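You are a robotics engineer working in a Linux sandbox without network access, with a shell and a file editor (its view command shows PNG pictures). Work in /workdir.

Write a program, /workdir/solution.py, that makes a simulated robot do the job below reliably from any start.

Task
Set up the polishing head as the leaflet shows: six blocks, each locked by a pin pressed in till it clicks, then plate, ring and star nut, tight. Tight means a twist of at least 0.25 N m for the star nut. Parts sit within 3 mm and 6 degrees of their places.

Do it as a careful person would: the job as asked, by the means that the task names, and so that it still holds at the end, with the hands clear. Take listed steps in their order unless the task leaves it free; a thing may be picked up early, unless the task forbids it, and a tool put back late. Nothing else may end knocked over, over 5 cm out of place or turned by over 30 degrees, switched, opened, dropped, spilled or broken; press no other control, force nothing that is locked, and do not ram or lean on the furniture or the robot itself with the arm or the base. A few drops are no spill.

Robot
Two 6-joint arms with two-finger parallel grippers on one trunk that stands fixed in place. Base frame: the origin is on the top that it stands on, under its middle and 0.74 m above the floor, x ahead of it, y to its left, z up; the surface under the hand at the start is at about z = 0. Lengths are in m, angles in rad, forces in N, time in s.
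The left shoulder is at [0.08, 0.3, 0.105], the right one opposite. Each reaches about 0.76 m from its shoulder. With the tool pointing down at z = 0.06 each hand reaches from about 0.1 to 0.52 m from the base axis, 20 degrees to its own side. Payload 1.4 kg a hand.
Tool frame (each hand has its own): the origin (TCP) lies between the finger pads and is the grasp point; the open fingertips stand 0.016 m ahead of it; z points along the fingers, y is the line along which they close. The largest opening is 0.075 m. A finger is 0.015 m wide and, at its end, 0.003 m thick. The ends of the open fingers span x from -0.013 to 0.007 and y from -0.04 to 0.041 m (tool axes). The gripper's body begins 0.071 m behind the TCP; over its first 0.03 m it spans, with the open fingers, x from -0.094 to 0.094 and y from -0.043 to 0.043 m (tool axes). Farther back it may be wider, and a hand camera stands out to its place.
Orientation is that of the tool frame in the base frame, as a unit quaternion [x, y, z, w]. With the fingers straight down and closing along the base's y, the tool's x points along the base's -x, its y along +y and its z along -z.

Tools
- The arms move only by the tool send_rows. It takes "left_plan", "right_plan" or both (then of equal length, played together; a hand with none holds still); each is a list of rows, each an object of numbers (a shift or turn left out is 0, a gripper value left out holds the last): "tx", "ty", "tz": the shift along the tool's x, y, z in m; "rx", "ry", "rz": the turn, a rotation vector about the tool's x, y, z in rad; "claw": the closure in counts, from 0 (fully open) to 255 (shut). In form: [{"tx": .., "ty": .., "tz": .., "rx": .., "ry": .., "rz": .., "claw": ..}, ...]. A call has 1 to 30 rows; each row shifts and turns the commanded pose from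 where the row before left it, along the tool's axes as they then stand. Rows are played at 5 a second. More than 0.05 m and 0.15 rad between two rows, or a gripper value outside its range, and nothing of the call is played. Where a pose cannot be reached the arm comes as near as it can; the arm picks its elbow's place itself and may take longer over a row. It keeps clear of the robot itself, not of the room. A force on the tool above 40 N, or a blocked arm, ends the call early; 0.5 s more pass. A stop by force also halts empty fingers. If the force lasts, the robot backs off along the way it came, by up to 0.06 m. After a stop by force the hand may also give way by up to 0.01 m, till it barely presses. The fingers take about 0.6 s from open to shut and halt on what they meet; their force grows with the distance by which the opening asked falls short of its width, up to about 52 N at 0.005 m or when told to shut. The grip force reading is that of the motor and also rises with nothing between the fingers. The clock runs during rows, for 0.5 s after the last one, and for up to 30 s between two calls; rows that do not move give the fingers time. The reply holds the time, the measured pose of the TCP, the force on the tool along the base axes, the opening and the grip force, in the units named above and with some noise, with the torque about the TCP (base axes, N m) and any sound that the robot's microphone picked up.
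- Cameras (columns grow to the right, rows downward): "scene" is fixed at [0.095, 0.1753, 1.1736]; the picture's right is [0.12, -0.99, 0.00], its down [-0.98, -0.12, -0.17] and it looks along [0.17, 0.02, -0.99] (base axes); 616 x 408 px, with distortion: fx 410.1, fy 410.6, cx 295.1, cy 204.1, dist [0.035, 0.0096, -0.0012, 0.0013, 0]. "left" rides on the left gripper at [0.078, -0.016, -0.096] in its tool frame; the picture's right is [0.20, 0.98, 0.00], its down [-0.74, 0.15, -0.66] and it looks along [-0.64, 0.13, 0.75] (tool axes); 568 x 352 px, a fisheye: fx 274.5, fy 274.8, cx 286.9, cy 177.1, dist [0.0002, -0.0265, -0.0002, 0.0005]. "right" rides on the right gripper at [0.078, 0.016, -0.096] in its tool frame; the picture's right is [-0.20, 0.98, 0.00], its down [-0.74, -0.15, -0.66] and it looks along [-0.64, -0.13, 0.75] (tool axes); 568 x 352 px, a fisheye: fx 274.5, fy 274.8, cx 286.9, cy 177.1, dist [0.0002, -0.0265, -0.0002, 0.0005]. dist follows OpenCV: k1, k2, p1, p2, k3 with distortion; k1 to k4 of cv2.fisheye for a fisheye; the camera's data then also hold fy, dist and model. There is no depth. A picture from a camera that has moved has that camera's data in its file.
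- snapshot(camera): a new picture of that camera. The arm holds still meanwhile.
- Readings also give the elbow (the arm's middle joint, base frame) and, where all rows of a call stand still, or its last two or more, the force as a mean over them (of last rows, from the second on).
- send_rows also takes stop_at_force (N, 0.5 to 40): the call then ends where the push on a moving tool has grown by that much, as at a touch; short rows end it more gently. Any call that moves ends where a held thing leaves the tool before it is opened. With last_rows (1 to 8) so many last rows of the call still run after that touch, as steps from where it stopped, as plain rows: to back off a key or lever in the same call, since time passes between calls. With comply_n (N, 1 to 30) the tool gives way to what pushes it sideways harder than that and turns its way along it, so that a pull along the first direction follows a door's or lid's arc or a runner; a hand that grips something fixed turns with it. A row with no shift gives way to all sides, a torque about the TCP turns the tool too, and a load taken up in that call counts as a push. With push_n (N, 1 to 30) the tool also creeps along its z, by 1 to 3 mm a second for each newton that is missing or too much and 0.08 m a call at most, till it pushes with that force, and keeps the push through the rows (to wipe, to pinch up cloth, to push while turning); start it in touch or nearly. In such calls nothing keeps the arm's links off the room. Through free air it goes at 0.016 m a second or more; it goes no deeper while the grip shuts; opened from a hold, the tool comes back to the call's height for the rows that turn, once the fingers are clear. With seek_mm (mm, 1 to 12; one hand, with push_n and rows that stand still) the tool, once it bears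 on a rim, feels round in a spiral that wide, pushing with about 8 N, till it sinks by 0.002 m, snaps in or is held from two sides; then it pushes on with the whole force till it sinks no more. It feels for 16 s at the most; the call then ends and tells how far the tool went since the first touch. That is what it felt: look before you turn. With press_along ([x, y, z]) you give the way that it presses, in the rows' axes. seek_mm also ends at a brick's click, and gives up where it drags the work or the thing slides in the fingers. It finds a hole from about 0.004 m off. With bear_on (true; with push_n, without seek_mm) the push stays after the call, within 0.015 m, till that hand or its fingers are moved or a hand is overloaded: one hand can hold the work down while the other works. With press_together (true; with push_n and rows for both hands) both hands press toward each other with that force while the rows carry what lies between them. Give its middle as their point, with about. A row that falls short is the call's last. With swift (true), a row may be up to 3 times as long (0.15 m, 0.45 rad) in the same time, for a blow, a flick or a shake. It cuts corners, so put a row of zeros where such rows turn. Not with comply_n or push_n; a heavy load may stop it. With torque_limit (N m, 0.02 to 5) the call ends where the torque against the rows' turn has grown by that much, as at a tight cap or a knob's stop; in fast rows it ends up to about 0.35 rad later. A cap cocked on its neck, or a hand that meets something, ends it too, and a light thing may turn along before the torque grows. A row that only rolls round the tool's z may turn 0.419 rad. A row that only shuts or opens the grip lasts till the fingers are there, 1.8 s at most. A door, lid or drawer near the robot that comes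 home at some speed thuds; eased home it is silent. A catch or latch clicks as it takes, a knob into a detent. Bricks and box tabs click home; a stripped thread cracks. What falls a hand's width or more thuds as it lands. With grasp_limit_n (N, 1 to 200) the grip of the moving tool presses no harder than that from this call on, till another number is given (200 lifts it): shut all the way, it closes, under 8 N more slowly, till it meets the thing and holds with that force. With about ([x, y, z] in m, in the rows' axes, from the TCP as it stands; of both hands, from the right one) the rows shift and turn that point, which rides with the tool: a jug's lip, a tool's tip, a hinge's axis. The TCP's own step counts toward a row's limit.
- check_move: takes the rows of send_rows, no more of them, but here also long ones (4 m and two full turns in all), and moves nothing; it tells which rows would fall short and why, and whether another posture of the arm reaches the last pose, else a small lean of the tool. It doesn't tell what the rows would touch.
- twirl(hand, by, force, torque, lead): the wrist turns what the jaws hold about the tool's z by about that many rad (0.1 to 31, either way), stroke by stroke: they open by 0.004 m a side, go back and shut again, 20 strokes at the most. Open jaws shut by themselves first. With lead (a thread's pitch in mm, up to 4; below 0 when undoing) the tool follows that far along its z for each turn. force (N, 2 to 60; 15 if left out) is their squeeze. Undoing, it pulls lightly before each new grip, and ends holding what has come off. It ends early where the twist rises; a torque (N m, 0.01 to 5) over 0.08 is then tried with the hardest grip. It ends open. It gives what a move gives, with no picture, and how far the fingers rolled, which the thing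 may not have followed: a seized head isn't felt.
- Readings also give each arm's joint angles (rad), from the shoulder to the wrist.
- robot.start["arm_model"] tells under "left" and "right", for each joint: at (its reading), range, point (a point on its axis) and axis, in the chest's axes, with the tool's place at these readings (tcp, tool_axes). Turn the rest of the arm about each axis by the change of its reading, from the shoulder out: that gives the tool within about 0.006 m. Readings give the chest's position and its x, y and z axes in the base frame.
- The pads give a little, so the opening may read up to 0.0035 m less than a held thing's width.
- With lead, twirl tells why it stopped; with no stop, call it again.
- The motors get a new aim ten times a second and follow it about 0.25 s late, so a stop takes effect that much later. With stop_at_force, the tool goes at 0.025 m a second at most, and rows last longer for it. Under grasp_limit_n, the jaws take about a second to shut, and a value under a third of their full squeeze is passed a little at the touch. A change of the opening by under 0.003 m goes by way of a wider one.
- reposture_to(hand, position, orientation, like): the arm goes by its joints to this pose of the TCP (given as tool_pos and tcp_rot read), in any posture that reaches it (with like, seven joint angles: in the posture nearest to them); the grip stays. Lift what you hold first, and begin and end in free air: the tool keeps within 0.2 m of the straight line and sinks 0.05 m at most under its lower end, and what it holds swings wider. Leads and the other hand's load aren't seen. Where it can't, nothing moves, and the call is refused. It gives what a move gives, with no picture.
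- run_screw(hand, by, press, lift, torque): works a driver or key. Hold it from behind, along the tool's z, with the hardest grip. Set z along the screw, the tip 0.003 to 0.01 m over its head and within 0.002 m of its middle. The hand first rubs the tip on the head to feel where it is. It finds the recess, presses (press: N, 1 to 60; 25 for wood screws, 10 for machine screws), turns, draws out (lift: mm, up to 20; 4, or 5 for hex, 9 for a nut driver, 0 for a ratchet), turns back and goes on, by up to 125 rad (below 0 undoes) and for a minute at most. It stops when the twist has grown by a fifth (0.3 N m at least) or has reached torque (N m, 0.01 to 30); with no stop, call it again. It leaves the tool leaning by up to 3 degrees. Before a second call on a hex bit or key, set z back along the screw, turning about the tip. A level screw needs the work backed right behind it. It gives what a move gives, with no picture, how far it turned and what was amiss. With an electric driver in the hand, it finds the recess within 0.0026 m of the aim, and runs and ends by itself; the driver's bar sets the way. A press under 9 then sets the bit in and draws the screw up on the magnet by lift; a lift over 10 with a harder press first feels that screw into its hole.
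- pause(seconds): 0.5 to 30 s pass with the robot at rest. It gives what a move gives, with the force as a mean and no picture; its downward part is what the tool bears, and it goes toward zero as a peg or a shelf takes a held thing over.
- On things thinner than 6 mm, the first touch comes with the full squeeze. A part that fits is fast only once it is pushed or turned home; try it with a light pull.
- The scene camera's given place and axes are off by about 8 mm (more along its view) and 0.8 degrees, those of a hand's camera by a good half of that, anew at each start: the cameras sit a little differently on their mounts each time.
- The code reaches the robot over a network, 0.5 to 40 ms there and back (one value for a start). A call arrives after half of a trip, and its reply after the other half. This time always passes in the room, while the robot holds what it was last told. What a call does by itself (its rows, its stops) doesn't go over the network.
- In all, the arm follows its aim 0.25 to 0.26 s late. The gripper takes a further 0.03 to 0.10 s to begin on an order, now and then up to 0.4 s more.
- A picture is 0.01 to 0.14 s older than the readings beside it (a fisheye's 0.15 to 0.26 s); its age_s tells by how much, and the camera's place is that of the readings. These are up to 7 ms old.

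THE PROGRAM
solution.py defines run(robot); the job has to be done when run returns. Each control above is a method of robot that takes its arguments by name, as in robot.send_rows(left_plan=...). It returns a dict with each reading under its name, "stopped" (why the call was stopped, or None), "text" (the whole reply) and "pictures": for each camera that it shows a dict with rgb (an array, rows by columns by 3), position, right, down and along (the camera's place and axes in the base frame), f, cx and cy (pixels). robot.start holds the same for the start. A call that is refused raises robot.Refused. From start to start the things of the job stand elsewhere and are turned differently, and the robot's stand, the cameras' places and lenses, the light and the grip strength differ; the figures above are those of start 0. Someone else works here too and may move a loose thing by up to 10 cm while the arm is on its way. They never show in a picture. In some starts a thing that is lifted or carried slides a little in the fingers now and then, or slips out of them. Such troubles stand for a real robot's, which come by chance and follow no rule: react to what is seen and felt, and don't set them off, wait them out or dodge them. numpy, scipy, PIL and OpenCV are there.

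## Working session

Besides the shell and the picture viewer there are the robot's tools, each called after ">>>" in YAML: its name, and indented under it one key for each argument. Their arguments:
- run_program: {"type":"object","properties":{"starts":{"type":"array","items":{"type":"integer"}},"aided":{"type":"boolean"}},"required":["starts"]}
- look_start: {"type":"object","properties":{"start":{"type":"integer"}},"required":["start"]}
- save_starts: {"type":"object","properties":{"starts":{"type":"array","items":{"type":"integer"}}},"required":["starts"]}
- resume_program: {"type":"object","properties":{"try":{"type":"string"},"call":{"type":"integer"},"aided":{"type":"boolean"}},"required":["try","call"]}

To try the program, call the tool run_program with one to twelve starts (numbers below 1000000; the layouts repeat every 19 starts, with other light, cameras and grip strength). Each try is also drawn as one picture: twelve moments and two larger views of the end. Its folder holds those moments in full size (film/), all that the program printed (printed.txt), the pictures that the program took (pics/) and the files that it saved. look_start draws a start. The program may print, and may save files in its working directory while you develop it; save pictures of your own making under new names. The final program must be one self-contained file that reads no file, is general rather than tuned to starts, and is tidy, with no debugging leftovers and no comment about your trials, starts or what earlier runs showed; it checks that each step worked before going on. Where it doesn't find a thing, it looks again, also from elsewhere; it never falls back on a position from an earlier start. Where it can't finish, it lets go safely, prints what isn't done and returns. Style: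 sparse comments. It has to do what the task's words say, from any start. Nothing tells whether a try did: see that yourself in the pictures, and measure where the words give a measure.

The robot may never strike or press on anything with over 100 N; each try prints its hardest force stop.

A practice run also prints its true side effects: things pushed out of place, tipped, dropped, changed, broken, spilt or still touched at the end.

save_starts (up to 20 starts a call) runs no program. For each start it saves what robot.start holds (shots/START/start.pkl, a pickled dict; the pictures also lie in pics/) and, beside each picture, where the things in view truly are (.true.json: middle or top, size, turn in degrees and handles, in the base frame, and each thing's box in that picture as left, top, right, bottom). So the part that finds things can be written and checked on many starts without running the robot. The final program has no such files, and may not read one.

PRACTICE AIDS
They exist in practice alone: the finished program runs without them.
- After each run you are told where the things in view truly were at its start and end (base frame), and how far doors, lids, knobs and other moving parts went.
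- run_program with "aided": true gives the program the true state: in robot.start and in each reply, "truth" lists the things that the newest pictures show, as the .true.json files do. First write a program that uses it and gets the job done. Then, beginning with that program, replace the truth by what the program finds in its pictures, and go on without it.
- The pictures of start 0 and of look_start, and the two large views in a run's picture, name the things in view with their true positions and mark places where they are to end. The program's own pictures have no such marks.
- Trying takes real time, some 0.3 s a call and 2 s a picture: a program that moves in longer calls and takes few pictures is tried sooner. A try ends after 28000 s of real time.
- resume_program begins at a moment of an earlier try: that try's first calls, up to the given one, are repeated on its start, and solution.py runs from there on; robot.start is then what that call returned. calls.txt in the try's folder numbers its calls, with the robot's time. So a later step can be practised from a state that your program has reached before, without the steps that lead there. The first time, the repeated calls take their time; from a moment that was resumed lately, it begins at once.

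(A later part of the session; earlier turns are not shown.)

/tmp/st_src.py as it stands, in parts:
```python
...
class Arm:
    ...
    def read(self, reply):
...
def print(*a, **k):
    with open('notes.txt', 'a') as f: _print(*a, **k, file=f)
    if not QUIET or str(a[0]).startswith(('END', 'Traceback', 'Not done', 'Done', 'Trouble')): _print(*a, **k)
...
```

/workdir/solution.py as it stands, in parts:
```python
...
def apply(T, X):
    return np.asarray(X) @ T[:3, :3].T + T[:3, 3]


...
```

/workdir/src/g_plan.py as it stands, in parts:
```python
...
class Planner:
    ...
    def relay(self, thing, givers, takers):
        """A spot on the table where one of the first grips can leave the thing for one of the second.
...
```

```bash
cd /workdir && sed -n 1330,1960p solution.py
```

```text
    mask, back = np.ones((view.h, view.w), np.uint8), inv(camera.pose)
    for thing in [camera.parent.fingers] + [thing for thing in scene.things if thing.kind not in ('head', 'holder')]:
        for piece in thing.pieces:
            X = apply(back @ thing.pose, piece.points)
            if (unit(X)[:, 2] > 0.1).all():
                cv2.fillConvexPoly(mask, cv2.convexHull(view.project(X).round().astype(np.int32)), 0)
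    return cv2.erode(mask, np.ones((3, 3), np.uint8)) > 0


def hints(scene, view, camera, kind):
    """Places on the table at which the picture suggests a thing of that kind, the likeliest first."""
    height, radius = PATCH[kind][0] * MM, PATCH[kind][1] * MM
    eye = camera.pose[:3, 3]
    steps = np.arange(-0.42, 0.42, CELL)
    x, y = np.meshgrid(eye[0] + steps, eye[1] + steps)
    X = apply(inv(camera.pose), np.stack([x, y, np.full_like(x, height)], -1).reshape(-1, 3))
    uv = np.where(view.shows(X, 0)[:, None], view.project(X), -9).reshape(x.shape + (2,)).astype(np.float32)

    def flat(image):
        return cv2.remap(image.astype(np.float32), uv[..., 0], uv[..., 1], cv2.INTER_LINEAR)

    def mean(image, kernel, weights=1.0):
        return cv2.filter2D(image, -1, (weights * kernel / kernel.sum()).astype(np.float32), borderType=cv2.BORDER_CONSTANT)

    free, n = unexplained(scene, view, camera), int(1.7 * radius / CELL)
    offset = (np.arange(-n, n + 1) + 1j * np.arange(-n, n + 1)[:, None]) * CELL / radius
    if kind == 'plate':
        grey = cv2.GaussianBlur(np.log(flat(view.rgb.sum(2)) + 30), (0, 0), 1.0)
        slope = cv2.Sobel(grey, -1, 1, 0) + 1j * cv2.Sobel(grey, -1, 0, 1)
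        slope = slope ** 2 / (abs(slope) ** 2 + 0.1 ** 2) * (cv2.erode(flat(free), np.ones((5, 5))) > 0.9)
        rim, outward = abs(abs(offset) - 1) < 0.05, np.exp(2j * np.angle(offset))
        score = mean(slope.real.copy(), rim, outward.real) + mean(slope.imag.copy(), rim, outward.imag)
    else:
        patch = flat(tinted(view, kind) & free)
        score = mean(patch, abs(offset) < 1) - 0.7 * mean(patch, abs(abs(offset) - 1.5) < 0.2)
    from_arm = np.hypot(x - 0.06, abs(y) - 0.3)
    score[(from_arm < 0.06) | (from_arm > 0.7) | (np.hypot(x, y) < 0.065) | (x < -0.05)] = 0
    if kind != 'head':
        score[np.hypot(x - scene.head.T[0, 3], y - scene.head.T[1, 3]) < DISC_RADIUS] = 0
    for _ in range(WANTED[kind] + 4):
        k = np.unravel_index(score.argmax(), score.shape)
        if score[k] < 0.35:
            return
        yield np.array([x[k], y[k], 0.0])
        score[np.hypot(x - x[k], y - y[k]) < 1.2 * radius] = 0


def recognise(scene, view, camera, kind, place):
    """The pose in the camera's frame of a thing of that kind near a place, if its outline is there."""
    probe = scene.probe
    probe.kind = kind
    guesses = [[upright(place, turn * DEG) for turn in PATCH[kind][2]]]
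    in_reach = min(np.linalg.norm((place - arm_base(hand))[:2]) for hand in SIDE) < 0.53
    if kind == 'pin' and in_reach and not scene.footing(kind, place) and np.linalg.norm(camera.pose[:3, 3] - place) < 0.46:
        guesses.append([upright(place, turn * DEG) @ shift(-0.018 * rest[0, 2]) @ rest
                        for rest in (LEANING, LYING) for turn in range(0, 360, 30)] + [upright(place) @ UPENDED])
    for group in guesses:
        fits = []
        for T in group:
            scene.lay(probe, T)
            probe.loosen(spread(0, 1.5, 0.5, 0))
            fits.append(scene.fit(view, camera, probe))
        fit = max(fits, key=lambda fit: fit.good * fit.count * fit.share)
        share = 0.66 if probe.fallen else {'head': 0.55, 'holder': 0.7}.get(kind, 0.77)
        if fit.good and fit.count >= LEAST_EDGES[kind] and fit.share > share:
            return fit.T


def search(scene, view, camera, kind):
    """Adds to the scene the missing things of that kind that the picture shows."""
    for place in hints(scene, view, camera, kind) if scene.lacks(kind) else []:
        Z = recognise(scene, view, camera, kind, place)
        if Z is not None:
            T = camera.pose @ Z
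            if all(apart(T, thing.pose) > 0.02 for thing in scene.things if thing.kind != 'holder' and kind != 'holder'):
                thing = scene.add(kind, T)
                thing.loosen(spread(30, 0, 0, 0))
                scene.measure(view, camera, thing, Z)
        if not scene.lacks(kind):
            return


def review(scene, arm, sought=None):
    """Takes a picture, strikes off the loose things that are gone and adds those that it newly shows."""
    view = scene.picture(arm.hand)
    fits = scene.look(arm, view)
    if sought in fits and sought in scene.loose() and not (fits[sought].good or fits[sought].gone):
        scene.lay(sought, sought.pose)
        fits[sought] = scene.measure(view, arm.camera, sought)
    for thing, fit in fits.items():
        plain = fit.seen >= 24 and np.linalg.norm((thing.pose - arm.camera.pose)[:3, 3]) < 0.35
        if fit.gone and thing in scene.loose() and (plain or thing is sought):
            scene.forget(thing)
    for kind in WANTED:
        if kind == 'head' or scene.head:
            search(scene, view, arm.camera, kind)
    return fits


# ---------------------------------------------------------------- handling

PARK = np.array([30, 8, 60, 80, 0, 0]) * DEG
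GRIP_TOLERANCE = spread(1.2, 1.5, 2, 2)
IN_HAND = spread(1.5, 1, 3, 3)


def mirrored(q, hand):
    return q * [SIDE[hand], 1, 1, 1, SIDE[hand], SIDE[hand]]


class Hands:
    """Carrying, taking and letting go."""

    def __init__(self, scene):
        self.scene, self.planner, self.busy = scene, Planner(scene), set(scene.arms.values())
        self.tried = None

    def rise(self, arm, straight):
        """Joint path up to the height at which the hand travels: straight if it can be, else by the shoulder alone."""
        lowest = apply(arm.pose, arm.outline())[:, 2].min()
        if lowest > TRAVEL_HEIGHT - 0.01:
            return []
        for upright_for in (0.02, 0.008, -1.0) if straight else ():
            way = ladder(arm, arm.pose, arm.width, TRAVEL_HEIGHT - lowest, upright_for)
            if way:
                return [arm.joints_for(T) for T in way[1:]]
        return list(np.linspace(arm.q, arm.q - 0.3 * SHOULDER, 8)[1:])

    def go(self, arm, goal=None, straight=True):
        """Lifts the hand clear and, with a goal, takes it to these joint angles."""
        path = self.rise(arm, straight)
        if goal is not None:
            path += path[-1:] + self.planner.route(arm, path[-1] if path else arm.q, goal)
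        try:
            if path:
                arm.follow(path, check=True)
        except Blocked:
            if not straight:
                raise
            self.go(arm, goal, False)

    def park(self, arm):
        if arm in self.busy:
            self.go(arm, mirrored(PARK, arm.hand))
            self.busy.discard(arm)

    def move(self, arm, goal):
        for other in self.scene.arms.values():
            if other is not arm:
                self.park(other)
        if arm not in self.busy:
            arm.resume()
            self.busy.add(arm)
        self.go(arm, goal)

    def travel(self, arm, T):
        self.move(arm, arm.reach(T))

    def descend(self, arm, way, height):
        """Follows a way down to that height over its lower end. A halt on the way shows how far the arm sags there."""
        for stop in way[0][2, 3] + height + np.array([0.02, 0.0]):
            k = next((k for k, T in enumerate(way) if T[2, 3] > stop + MM), len(way) - 1)
            goal = between(way[k - 1], way[k], min(1.0, (stop - way[k - 1][2, 3]) / (way[k][2, 3] - way[k - 1][2, 3])))
            poses = [T for T in way[:k - 1:-1] if T[2, 3] < arm.pose[2, 3] + 5 * MM] + [goal]
            arm.follow(arm.line(poses[0], 0.015) + [arm.reach(T) for T in poses[1:]], check=True)

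    def outlook(self, arm, way, point):
        """A pose at or beside the top of a way from which the camera has a point well in view."""
        def cost(T):
            off_axis = abs(np.arctan2(*apply(inv(T @ arm.camera.T), point)[1:]))
            return 30 * max(0.0, off_axis - 24 * DEG) + 20 * apart(T, way[-1]) if reachable(arm, T, arm.width) else np.inf

        back = unit(way[-1][:3, 0] * [1, 1, 0])
        return min((shift(*distance * back) @ way[-1] for distance in np.arange(6) * 0.02), key=cost)

    def sight(self, arm, thing):
        """Whether a new picture shows the thing well."""
        fit = review(self.scene, arm, thing).get(thing)
        if thing not in self.scene.things:
            raise Trouble(f'the {thing.kind} has been moved')
        return bool(fit and fit.good)

    def take(self, arm, thing, grip):
        def plan(near=None):
            found = self.planner.taking(arm, thing, grip, near=near)
            if found is None:
                raise Trouble(f'no room to grip the {thing.kind}')
            return found

        stance, seen = plan(), thing.place is not None
        self.tried = arm, stance.T
        self.travel(arm, self.outlook(arm, stance.way, thing.pose[:3, 3]))
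        for height in (0.028, 0.0):
            seen |= self.sight(arm, thing)
            stance = plan(stance.T)
            if abs(arm.width - stance.width) > 5 * MM:
                arm.claw(stance.width)
            if height:
                self.descend(arm, stance.way, height)
        if not seen:
            raise Trouble(f'the {thing.kind} cannot be seen well enough')
        arm.settle(shift(0, 0, 0.025) @ stance.T, spread(1.5, 5, 2, 2), PAD)
        arm.glide(stance.T, 0.007)
        arm.settle(stance.T, GRIP_TOLERANCE, PAD)
        self.grasp(arm, thing, grip)

    def grasp(self, arm, thing, grip):
        opening = arm.width
        arm.claw(0)
        if not -4.5 * MM < arm.width - grip.width < 4.5 * MM:
            arm.claw(opening)
            if thing in self.scene.loose():
                self.scene.forget(thing)
            raise Trouble(f'the {thing.kind} was not gripped as planned')
        arm.held, arm.grip, arm.found_at, thing.rest = thing, grip, thing.pose, STANDING
        thing.attach(arm)
        thing.loosen(IN_HAND)

    def bring(self, arm, place):
        """Carries the held thing to the start of its way into a place; returns its end pose on the head and the heading."""
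        thing, stance = arm.held, None
        for arrived in (False, True):
            stance = self.planner.fitting(arm, thing, place, inv(thing.T), arm.width, stance and stance.T)
            if stance is None:
                raise Trouble(f'the {thing.kind} cannot be fitted as it is held')
            self.tried = arm, stance.T
            if not arrived:
                self.travel(arm, stance.way[-1])
                if not self.sight(arm, thing):
                    raise Trouble(f'the {thing.kind} cannot be seen well in the hand')
        self.descend(arm, stance.way, 0.0)
        return inv(self.scene.head.pose) @ stance.pose, stance.heading

    def set_down(self, arm, spot):
        thing = arm.held
        for play, lift in ((0.026, 0.0), (0.012, 0.0), (0.012, 0.003)):
            stance = self.planner.stance(arm, thing, shift(0, 0, lift) @ spot, inv(thing.T), arm.width + play)
            if stance:
                break
        else:
            self.planner.barred.clear()
            raise Trouble(f'the {thing.kind} cannot be set down as it is held')
        self.travel(arm, stance.way[-1])
        self.sight(arm, thing)
        self.descend(arm, stance.way, 0.008)
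        arm.settle(shift(0, 0, 0.006) @ stance.pose @ inv(thing.T), spread(3, 3, 1.5, 6), thing.T[:3, 3])
        arm.glide(shift(0, 0, -MM) @ stance.pose @ inv(thing.T), 0.003, arm.bear(-3 * UP, thing.T[:3, 3]))
        self.let_go(arm, play=play - 3 * MM)
        self.scene.lay(thing, thing.pose)
        if thing.kind == 'pin':
            self.steady(arm, thing)

    def steady(self, arm, pin):
        """A pin that has been set down may creep away: then the fingers catch it and let go again."""
        hold, opening = inv(pin.pose) @ arm.pose, arm.width
        for _ in range(4):
            self.scene.look(arm)
            before = pin.pose
            arm.call('pause', seconds=0.7)
            self.scene.lay(pin, before)
            self.scene.look(arm)
            step = (pin.pose - before)[:3, 3]
            if np.linalg.norm(step) < 2 * MM:
                return
            self.scene.lay(pin, shift(*1.7 * step) @ pin.pose)
            arm.glide(pin.pose @ hold, rest=1)
            arm.claw(0)
            arm.claw(opening)

    def abandon(self, arm):
        """Lowers what the hand holds, right where it is, till it bears on something, and lets go."""
        height = apply(arm.pose, arm.outline())[:, 2].min()
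        arm.glide(shift(0, 0, -height) @ arm.pose, 0.005, np.zeros(6), stop_at_force=20)
        self.let_go(arm)

    def let_go(self, arm, parent=None, play=0.009):
        thing, arm.held = arm.held, None
        arm.follow([arm.links], np.zeros(6), 0)
        thing.attach(parent)
        thing.loosen(spread(0.7, 0.7, 1.5, 1))
        arm.claw(arm.width + play)


# ---------------------------------------------------------------- fitting

TIGHT = 0.5
POISE = {'pin': (-3, 4), 'plate': (2, 22), 'ring': (-3, 4)}


class Fitting:
    """One try at getting the held thing into its place."""

    def __init__(self, hands, arm, place):
        self.hands, self.scene, self.arm, self.thing = hands, hands.scene, arm, arm.held
        self.seat, self.heading = hands.bring(arm, place)
        self.rim = 0.0

    def aim(self, step):
        """The tool pose that puts the thing at this step from its seat."""
        return self.scene.head.pose @ self.seat @ step @ inv(self.thing.T)

    def off(self, point=np.zeros(3)):
        """Where a point of the thing is, from where it belongs, in the seat's axes."""
        return apply(inv(self.scene.head.pose @ self.seat) @ self.thing.pose, point) - point

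    def above(self):
        return self.off()[2] - mouth(self.thing.kind) - self.rim

    def push(self, force, point=np.zeros(3)):
        return self.arm.bear((self.scene.head.pose @ self.seat)[:3, :3] @ force, apply(self.thing.T, point))


    def run(self, aside):
        kind = self.thing.kind
        if kind == 'block':
            return self.seat_block()
        if kind == 'nut':
            return self.start_nut(aside)
        if not self.enter(aside):
            return False
        self.lower()
        return self.above() < -2.5 * MM and self.lock() if kind == 'pin' else self.off()[2] < 5 * MM

    def seat_block(self):
        """Sets the block's narrow end down between the rails, slides it to the hub and lays it flat."""
        arm, inward = self.arm, np.array([-1.0, 0.0, 0.0])
        self.scene.look(arm)
        arm.settle(self.aim(toe_down(22, 13, 14)), spread(1, 2, 1.15, 1), apply(self.thing.T, TOE))
        arm.glide(self.aim(toe_down(22, 2.5, 14)), 0.004, np.zeros(6), 1)
        if self.off(TOE)[2] > 5.5 * MM:
            return False
        arm.glide(self.aim(toe_down(0, 2.5, 12)), 0.005, self.push(inward, TOE), 0)
        arm.glide(self.aim(toe_down(-0.7, 0.5, 6)), 0.003, self.push(inward, TOE), 0)
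        arm.glide(self.aim(toe_down(-0.7, 0, 0)), 0.003, self.push(inward / 2, TOE) + self.push(-4 * UP))
        self.scene.look(arm)
        return abs(self.off(TOE)[2]) < 3.5 * MM

    def poise(self, step, height, tolerance):
        """Brings the thing to where the shoulder alone can lower it by that height to this step."""
        foot = self.thing.T[:3, 3]
        self.arm.settle(shift(*-height * self.arm.arc(foot)) @ self.aim(step), tolerance, foot)

    def touch(self):
        """Lowers the thing till it bears on the mouth of its place, and notes how high that was felt."""
        for force in (3, 5):
            self.arm.sink(self.thing.T[:3, 3], max(self.above(), MM), force)
            if self.above() < 1.5 * MM:
                break
        self.rim = np.clip(self.above(), 0, 2.5 * MM)

    def enter(self, aside):
        """Slides a leaning round part over the mouth of its place till it catches, then sets it upright."""
        arm, kind = self.arm, self.thing.kind
        step, along = functools.partial(at_mouth, kind, self.heading), rz(self.heading)[:, 0]
        ahead, height = POISE[kind]
        self.scene.look(arm)
        arm.glide(self.aim(step(ahead, aside, height + 2)), 0.007)
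        self.scene.look(arm)
        if kind == 'plate':
            arm.settle(self.aim(step(ahead, aside, height)), spread(0.8, 2, 2, 6), self.thing.T[:3, 3], 3)
            arm.glide(self.aim(step(ahead, aside, 15)), 0.004, np.zeros(6), 0)
            arm.glide(self.aim(step(-2, aside, 6)), 0.004, np.zeros(6), 0)
        else:
            self.poise(step(ahead, aside, 0), height * MM, spread(0.8, 2.5, 2, 6))
        self.touch()
        for force in (1.5, 3):
            arm.glide(self.aim(step(2, aside, -0.5)), 0.002, self.push(force * along - 3 * UP), 1)
            if self.off() @ along > 0 or self.above() < -1.5 * MM:
                break
        arm.glide(self.aim(step(0, 0, -3, 0)), 0.006, self.push(0.5 * along - 3 * UP))
        self.scene.look(arm)
        return np.hypot(*self.off()[:2]) < 3.5 * MM and self.above() < -1.5 * MM

    def lower(self):
        for force in (3,) if self.thing.kind == 'pin' else (3, 6, 9):
            self.arm.glide(self.aim(np.eye(4)), 0.005, self.push(-force * UP))
            self.scene.look(self.arm)
            if self.off()[2] < 3.5 * MM:
                break

    def lock(self):
        """Presses the pin in till it clicks."""
        for force in (15, 21, 27):
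            if not self.arm.snapped:
                self.arm.glide(self.aim(shift(*self.off()[:2])), 0.0012, self.push(-force * UP))
        return self.arm.snapped

    def start_nut(self, aside):
        """Centres the nut on the stud, turns it by one stroke and tries with a light pull whether the thread has taken."""
        arm, top = self.arm, shift(aside * MM / 2, 0, mouth('nut'))
        self.scene.look(arm)
        arm.glide(self.aim(shift(0, 0, 6 * MM) @ top), 0.005)
        self.scene.look(arm)
        self.poise(top, 4 * MM, spread(0.5, 2, 1, 6))
        self.touch()
        arm.glide(self.aim(shift(0, 0, -MM) @ top @ screwed(STROKE)), 0.018, self.push(-4 * UP))
        low = self.off()[2]
        arm.glide(shift(0, 0, 3 * MM) @ arm.pose, 0.002, self.push(2 * UP))
        return self.off()[2] < low + 2 * MM and np.hypot(*self.off()[:2]) < 3.5 * MM


class Tightening:
    """Runs the nut down stroke by stroke and pulls it tight."""

    def __init__(self, hands, arm, nut, grip):
        self.hands, self.scene, self.arm, self.nut, self.grip = hands, hands.scene, arm, nut, grip

    def turn(self, angle, step, **stops):
        """Turns the held nut; returns the angle that it went."""
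        arm, before = self.arm, self.nut.pose
        axis = self.scene.head.pose @ shift(0, 0, (inv(self.scene.head.pose) @ before)[2, 3])
        arm.glide(axis @ screwed(angle) @ inv(axis) @ arm.pose, step, arm.bear(-1.5 * UP, PAD), **stops)
        return -yaw_of(inv(before) @ self.nut.pose)

    def regrip(self):
        arm, nut = self.arm, self.nut
        self.hands.let_go(arm, self.scene.head, 0.02)
        nut.put(upright([0, 0, nut.T[2, 3]], yaw_of(nut.T)), spread(0.2, 0.7, 0.3, 6), self.scene.head)
        stance = self.hands.planner.stance(arm, nut, nut.pose, self.grip.T, arm.width)
        if stance is None:
            raise Trouble('no room to turn the nut')
        arm.glide(stance.T, 0.026)
        self.scene.look(arm)
        stance = self.hands.planner.stance(arm, nut, nut.pose, self.grip.T, arm.width, near=stance.T) or stance
        arm.settle(stance.T, spread(1.2, 1.5, 2, 5), PAD, 2)
        self.hands.grasp(arm, nut, self.grip)

    def tight(self):
        """Leans on the nut with the wrist. It is tight if it holds that twist without turning."""
        for _ in range(3):
            gone = self.turn(5 * DEG, 0.004)
            twist_read = self.arm.reply[self.arm.hand + '_torque'][2]
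            if gone < 1.2 * DEG and twist_read > TIGHT:
                print(f'The star nut holds a twist of {twist_read:.2f} N m as read.')
                return True
        return False

    def run(self):
        for _ in range(30):
            left = (inv(self.scene.head.pose @ places('nut')[0]) @ self.nut.pose)[2, 3]
            gone = self.turn(STROKE, 0.026 if left > 2.8 * MM else 0.007, torque_limit=0.25)
            if gone < STROKE - 15 * DEG and self.tight():
                return True
            self.regrip()
        return False


# ---------------------------------------------------------------- the job

# Postures of the left arm that show the table: four look down, four look ahead.
VIEWPOINTS = np.array([[[-45, -2, 92, 80, 25, -90], [0, -2, 92, 80, 25, -90],
                        [0, -2, 92, 80, -25, 90], [35, -2, 92, 80, -25, 90]],
                       [[-60, -10, 100, 82, 0, 0], [-20, -10, 100, 82, 0, 0],
                        [20, -10, 100, 82, 0, 0], [50, -14, 105, 82, 0, 30]]]) * DEG
PARTS = {'block': 'blocks', 'pin': 'lock pins', 'plate': 'clamp plate', 'ring': 'water ring', 'nut': 'star nut'}
PATIENCE = 16


class Job:
    def __init__(self, robot):
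        self.scene = Scene(robot)
        self.hands, self.calibrated = Hands(self.scene), set()
        self.planner, self.arms = self.hands.planner, list(self.scene.arms.values())
        for arm in self.arms:
            arm.resume()

    def calibrate(self, arm):
        """Looks at the head in three postures, which shows how the arm and its camera truly stand."""
        self.calibrated.add(arm)
        outward = (self.scene.head.pose[:3, 3] - arm_base(arm.hand))[:2]
        x, y = arm_base(arm.hand)[:2] + min(np.linalg.norm(outward) - 0.04, 0.36) * unit(outward)
        for turn, height, tilt in ((0, 0.2, 0.2), (0.7, 0.16, 0.2), (-0.7, 0.16, 0.1)):
            self.hands.travel(arm, tool([x, y, height], np.arctan2(outward[1], outward[0]) + turn, tilt))
            self.scene.look(arm)

    def survey(self, kinds):
        """Looks from one viewpoint after another till none of these kinds is missing."""
        def remoteness(view):
            arm, q = view
            camera = fk(q, arm.hand) @ arm.camera.T
            middle = camera[:3, 3] - camera[:3, 2] * camera[2, 3] / camera[2, 2]
            return np.linalg.norm(middle - self.scene.lost[-1]) + 0.1 * (arm not in self.hands.busy)

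        views = [(arm, mirrored(q, arm.hand)) for group in VIEWPOINTS for arm in self.arms for q in group]
        for arm, q in sorted(views, key=remoteness) if self.scene.lost else views:
            if not any(self.scene.lacks(kind) for kind in kinds):
                break
            if self.scene.head and arm not in self.calibrated:
                self.calibrate(arm)
            self.hands.move(arm, q)
            review(self.scene, arm)
        self.scene.lost.clear()

    def find_all(self):
        self.survey(WANTED)
        for arm in self.arms:
            if self.scene.head and arm not in self.calibrated:
                self.calibrate(arm)
        return self.scene.head is not None

    def place_next(self, kind):
        """Moves one more thing of that kind; true once all of them are in their places."""
        if self.scene.lost or not any(thing.kind == kind and thing.place is None for thing in self.scene.things):
            self.survey([other for other in WANTED if other != 'holder'])
        move = self.planner.next_move(kind)
        if move is None:
            self.planner.barred.clear()
            for thing in self.scene.loose(kind):
                self.scene.forget(thing)
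            raise Trouble(f'no {kind} is found that can be put in place')
        self.hands.take(move.arm, move.thing, move.grip)
        if move.spot is not None:
            self.hands.set_down(move.arm, move.spot)
        else:
            self.insert(move.arm, move.place)
            self.hands.let_go(move.arm, self.scene.head)
            self.confirm(move.arm, move.thing, move.place)
        return sum(thing.kind == kind and thing.place is not None for thing in self.scene.things) == WANTED[kind]

    def insert(self, arm, place):
        """Tries to fit the held thing, a little to either side if need be, and then with the hand turned another way."""
        kind, arm.snapped = arm.held.kind, False
        for _ in range(3):
            try:
                if any(Fitting(self.hands, arm, place).run(aside) for aside in (0, 0, 1.5, -1.5)):
                    return
            except Blocked as trouble:
                if kind == 'pin' and arm.snapped:
                    return
                print(f'Trouble: {trouble}.')
            self.planner.barred.append(self.hands.tried)
        raise Trouble(f'the {kind} does not go in')

    def confirm(self, arm, thing, place):
        """Checks from above that a thing sits in its place. For a pin its click has shown that, for the nut the pull."""
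        seat = places(thing.kind)[place]
        if thing.kind in ('pin', 'nut'):
            thing.place = place
        self.hands.go(arm)
        thing.loosen(spread(1, 1, 2, 2))
        fit = self.scene.look(arm).get(thing)
        off = inv(seat) @ thing.T
        askew = np.linalg.norm(off[:3, 3]) > (3 if thing.kind == 'block' else 5) * MM or lean_of(off) > 4 * DEG
        if thing.place is None and fit and (fit.gone or askew):
            raise Trouble(f'the {thing.kind} does not sit in its place')
        thing.place = place
        if thing.kind != 'nut':
            thing.put(seat, spread(0.5, 0.3, 0.3, 0.7), self.scene.head)

    def tighten(self):
        nut = next(thing for thing in self.scene.things if thing.kind == 'nut')
        options = [(found.cost + grip.cost, arm, grip) for arm, grip in self.planner.hands('nut')
                   if (found := self.planner.taking(arm, nut, grip))]
        if not options:
            self.planner.barred.clear()
            raise Trouble('no room to turn the nut')
        _, arm, grip = min(options, key=lambda option: option[0])
        self.hands.take(arm, nut, grip)
        tight = Tightening(self.hands, arm, nut, grip).run()
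        self.hands.let_go(arm, self.scene.head, 0.02)
        return tight

    def free_hands(self):
        """Gets rid of what a hand still holds, without dropping it."""
        for arm in self.arms:
            thing = arm.held
            if thing and thing.place is not None:
                self.hands.let_go(arm, self.scene.head)
            elif arm.dropped:
                arm.held = None
                thing.attach(None)
                self.scene.forget(thing)
            elif thing and np.linalg.norm((thing.pose - arm.found_at)[:3, 3]) < 2 * MM:
                self.hands.let_go(arm)
                self.scene.lay(thing, thing.pose)
            elif thing:
                holds = TURNS.get(thing.kind, ANY_TURN) @ inv(thing.T)
                hold = min(holds, key=lambda T: np.linalg.norm(untwist(inv(T) @ arm.grip.T)))
                easiest = min(grips(thing.kind), key=lambda grip: grip.cost)
                move = self.planner.relay(thing, [(arm, SimpleNamespace(T=hold, width=arm.width, tipped=arm.grip.tipped))], [(arm, easiest)])
                self.hands.set_down(arm, move.spot if move else arm.found_at)

    def finish(self):
        for arm in self.arms:
            self.hands.park(arm)
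        return True

    def persist(self, step):
        """Repeats a step till it reports that it is through, getting over troubles on the way."""
        troubles = 0
        for _ in range(4 * PATIENCE):
            try:
                self.free_hands()
                if step():
                    return True
            except Trouble as trouble:
                print(f'Trouble: {trouble}.')
                if self.hands.tried:
                    self.planner.barred.append(self.hands.tried)
                troubles += 1
                if troubles == PATIENCE:
                    break
            self.hands.tried = None
        return False

    def run(self):
        steps = {'finding the head': self.find_all}
        for kind, name in PARTS.items():
            steps['fitting the ' + name] = functools.partial(self.place_next, kind)
        steps['tightening the star nut'] = self.tighten
        left = list(steps)
        while left and self.persist(steps[left[0]]):
            left.pop(0)
        if not self.persist(self.finish):
            for arm in self.arms:
                with contextlib.suppress(Trouble):
                    if arm.held:
                        self.hands.abandon(arm)
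                    self.hands.go(arm)
        print('Not done: ' + ', '.join(left) + '.' if left else 'Done: the polishing head is set up.')


def run(robot):
    Job(robot).run()
```

```bash
cd /workdir && python3 - <<'E'
p='src/k_run.py'; s=open(p).read()
old="""                move = self.planner.relay(thing, [(arm, SimpleNamespace(T=hold, width=arm.width, tipped=arm.grip.tipped))], [(arm, easiest)])
"""
new="""                as_held = SimpleNamespace(T=hold, width=arm.width, tipped=arm.grip.tipped)
                move = self.planner.relay(thing, [(arm, as_held)], [(arm, easiest)])
"""
assert old in s; open(p,'w').write(s.replace(old,new))
E
grep -n -B3 -A12 "def push" src/j_fit.py; cat build.py
```

```text
23-    def above(self):
24-        return self.off()[2] - mouth(self.thing.kind) - self.rim
25-
26:    def push(self, force, point=np.zeros(3)):
27-        return self.arm.bear((self.scene.head.pose @ self.seat)[:3, :3] @ force, apply(self.thing.T, point))
28-
29-    def rel(self, tag):  #DEV
30-        turn = upright([0, 0, 0], self.heading * (self.thing.kind != 'block'))  #DEV
31-        base = shift(0, 0, mouth(self.thing.kind) * (self.thing.kind != 'block'))  #DEV
32-        print('    ', tag, self.arm.robot.t, vec(untwist(inv(self.scene.head.pose @ self.seat @ base @ turn) @ self.thing.pose @ turn)))  #DEV
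33-
34-    def run(self, aside):
35-        kind = self.thing.kind
36-        if kind == 'block':
37-            return self.seat_block()
38-        if kind == 'nut':
import sys, glob
src = ''.join(open(f).read().rstrip('\n') + '\n\n\n' for f in sorted(glob.glob('/workdir/src/[a-z]_*.py')))
src = ''.join(l for l in src.splitlines(True) if '#DEV' not in l or (len(sys.argv) > 1 and 'self.last' not in l)).rstrip('\n') + '\n'
if len(sys.argv) > 1:
    resume = None
    if len(sys.argv) > 2: resume = (glob.glob(f'/workdir/runs/{sys.argv[2]}*')[0] + f'/state_{sys.argv[3]}.pkl', int(sys.argv[3]))
    src += f'\nRESUME = {resume!r}\n' + open('/workdir/dev/harness.py').read() + open('/workdir/dev/common.py').read() + open(f'/workdir/dev/{sys.argv[1]}.py').read()
compile(src, 's', 'exec'); open('/workdir/solution.py', 'w').write(src); print(len(src.splitlines()), 'lines')
```

```bash
cd /workdir && sed -n 980,1068p solution.py
```

```text
            X = X[:, ((X > corners[0] - least) & (X < corners[1] + least)).all(0)]
            for piece in thing.pieces if X.size else []:
                near = X[:, ((X > piece.low - least) & (X < piece.high + least)).all(0)]
                if near.size and not piece.hole:
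                    least = min(least, piece.gap(near.T).min())
        return least


# ---------------------------------------------------------------- grips and ways

PAD = np.array([1.0, 0.0, 9.0]) * MM
TOE = np.array([-38.0, 0.0, 0.0]) * MM
TRAVEL_HEIGHT, WORK_RADIUS = 0.112, 0.48
ANY_TURN = np.array([upright([0, 0, 0], k * 12 * DEG) for k in range(30)])
TURNS = {'block': ANY_TURN[:1], 'nut': ANY_TURN[::5]}
SET_DOWN = {'block': STANDING, 'pin': LEANING}
RELAY_COST, HOPELESS = 8.0, 50.0
ELBOW_FOLDED = 154 * DEG
STROKE, PITCH = 120 * DEG, 1.75 * MM
LEAN = {'pin': 13, 'plate': -9, 'ring': -12, 'nut': 0}


def places(kind):
    """Where the things of a kind belong, in the head's frame."""
    if kind in ('block', 'pin'):
        seat = shift(SLOT_RADIUS) if kind == 'block' else shift(SOCKET_RADIUS, 0, SOCKET_TOP - PEG_LENGTH)
        return [upright([0, 0, 0], k * 60 * DEG) @ seat for k in range(6)]
    return [shift(0, 0, {'plate': 10.2, 'ring': 26.4, 'nut': 37.5}[kind] * MM)]


def toe_down(out, height, angle):
    """A block's pose in its slot, drawn outward and standing on the edge of its narrow end (mm, mm, degrees)."""
    return shift(out * MM, 0, height * MM) @ frame(ry(-angle * DEG), TOE) @ shift(*-TOE)


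def mouth(kind):
    """How far above its place a round part first meets the socket or the stud."""
    return PEG_LENGTH if kind == 'pin' else STUD_TOP - places(kind)[0][2, 3]


def at_mouth(kind, heading, ahead, aside, height, lean=1.0):
    """A round part's pose at the mouth of its place (mm), leaning so that an edge dips in as it slides along the heading."""
    turn = upright([0, 0, 0], heading)
    step = frame(ry(lean * LEAN[kind] * DEG), np.array([ahead, aside, height]) * MM)
    return shift(0, 0, mouth(kind)) @ turn @ step @ inv(turn)


def screwed(angle):
    """How the nut moves when it is turned clockwise."""
    return upright([0, 0, -PITCH * angle / (2 * np.pi)], -angle)


def approach(kind, at, pose, heading):
    """Two poses through which a thing comes to the place `at`, where it ends turned as `pose`."""
    if kind == 'block':
        return pose @ toe_down(22, 17, 14), pose @ toe_down(0, 2, 12)
    hover = shift(8 * MM * (kind == 'pin'), 0, mouth(kind) + (30 if kind == 'plate' else 14) * MM)
    return at @ hover @ inv(at) @ pose, pose @ at_mouth(kind, heading, -2, 0, -1)


@functools.cache
def grips(kind, tipped=0):
    """Tool poses in a thing's frame, each with the width that it grips. The steepest ones are a last resort.

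    A pin that is tipped over is held by its knob from the side (1) or by its flange from beyond (2)."""
    def cost(tilt, rank):
        return 12 * (tipped - 1) if tipped else ((tilt - 8) / 25) ** 2 + 20 * (abs(tilt) > 35) + 0.3 * rank

    heights, holds, tilts = {
        ('block', 0): ([38], [(0, 40), (90, 55.4), (180, 40), (270, 55.4)], (-25, -12, 0, 10, 20, 30, 42)),
        ('pin', 0): ([24, 29], [(0, 17.8)], (-36, -25, -12, 0, 8, 15, 22, 30, 40)),
        ('pin', 1): ([28], [(0, 17.8)], (-88, -72, -60, 64, 76, 88)),
        ('pin', 2): ([10.4], [(0, 27)], (-146, -138, -130, -115, -100, 100, 115, 134, 142)),
        ('plate', 0): ([12.5], [(0, 36)], (0, 8, 15, 22, 30, 40)),
        ('ring', 0): ([10], [(0, 40)], (-12, 0, 8, 15, 22, 30, 40)),
        ('nut', 0): ([10.5], [(0, 37.8)], (0, 8, 15, 22, 30, 40)),
    }[kind, tipped]
    return [SimpleNamespace(T=tool([0, 0, height * MM], yaw * DEG, tilt * DEG) @ shift(*-PAD), width=width * MM,
                            tipped=tipped, cost=cost(tilt, rank))
            for rank, height in enumerate(heights) for yaw, width in holds for tilt in tilts]


def body_gap(arm, q, width):
    """Room between the hand and the robot's bases, pole and parked arm, both as read and as it truly stands."""
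    T = fk(q, arm.hand)
    if min(np.hypot(T[0, 3] - 0.06, abs(T[1, 3]) - 0.3), np.hypot(*T[:2, 3])) > 0.31:
        return 0.1
    gaps = []
    for pose, slack in ((T, 0.0), (fk(arm.true_joints(q), arm.hand), 0.008)):
```

```bash
cd /workdir && python3 - <<'E'
p='src/j_fit.py'; s=open(p).read()
old="""apply(self.thing.T, point))

    def rel(self, tag):  #DEV"""
new="""apply(self.thing.T, point))
    #DEV
    def rel(self, tag):  #DEV"""
assert old in s; open(p,'w').write(s.replace(old,new))
E
python3 build.py && awk 'length>125{print FILENAME": "FNR": "length}' solution.py; python3 - <<'E'
import re,ast,collections
s=open('/workdir/solution.py').read()
print([s[:m.start()].count('\n') for m in re.finditer(r'\n\n\n    ',s)])
t=ast.parse(s)
names=collections.Counter(re.findall(r'[A-Za-z_]\w*',s))
for n in ast.walk(t):
    if isinstance(n,(ast.FunctionDef,ast.ClassDef)) and names[n.name]<2: print('unused',n.name)
    if isinstance(n,ast.Name) and isinstance(n.ctx,ast.Store) and names[n.id]<2: print('unused',n.id,n.lineno)
E
cp solution.py sol_045.py; rm -rf src_045; cp -r src src_045
```

```text
1953 lines
[]
```

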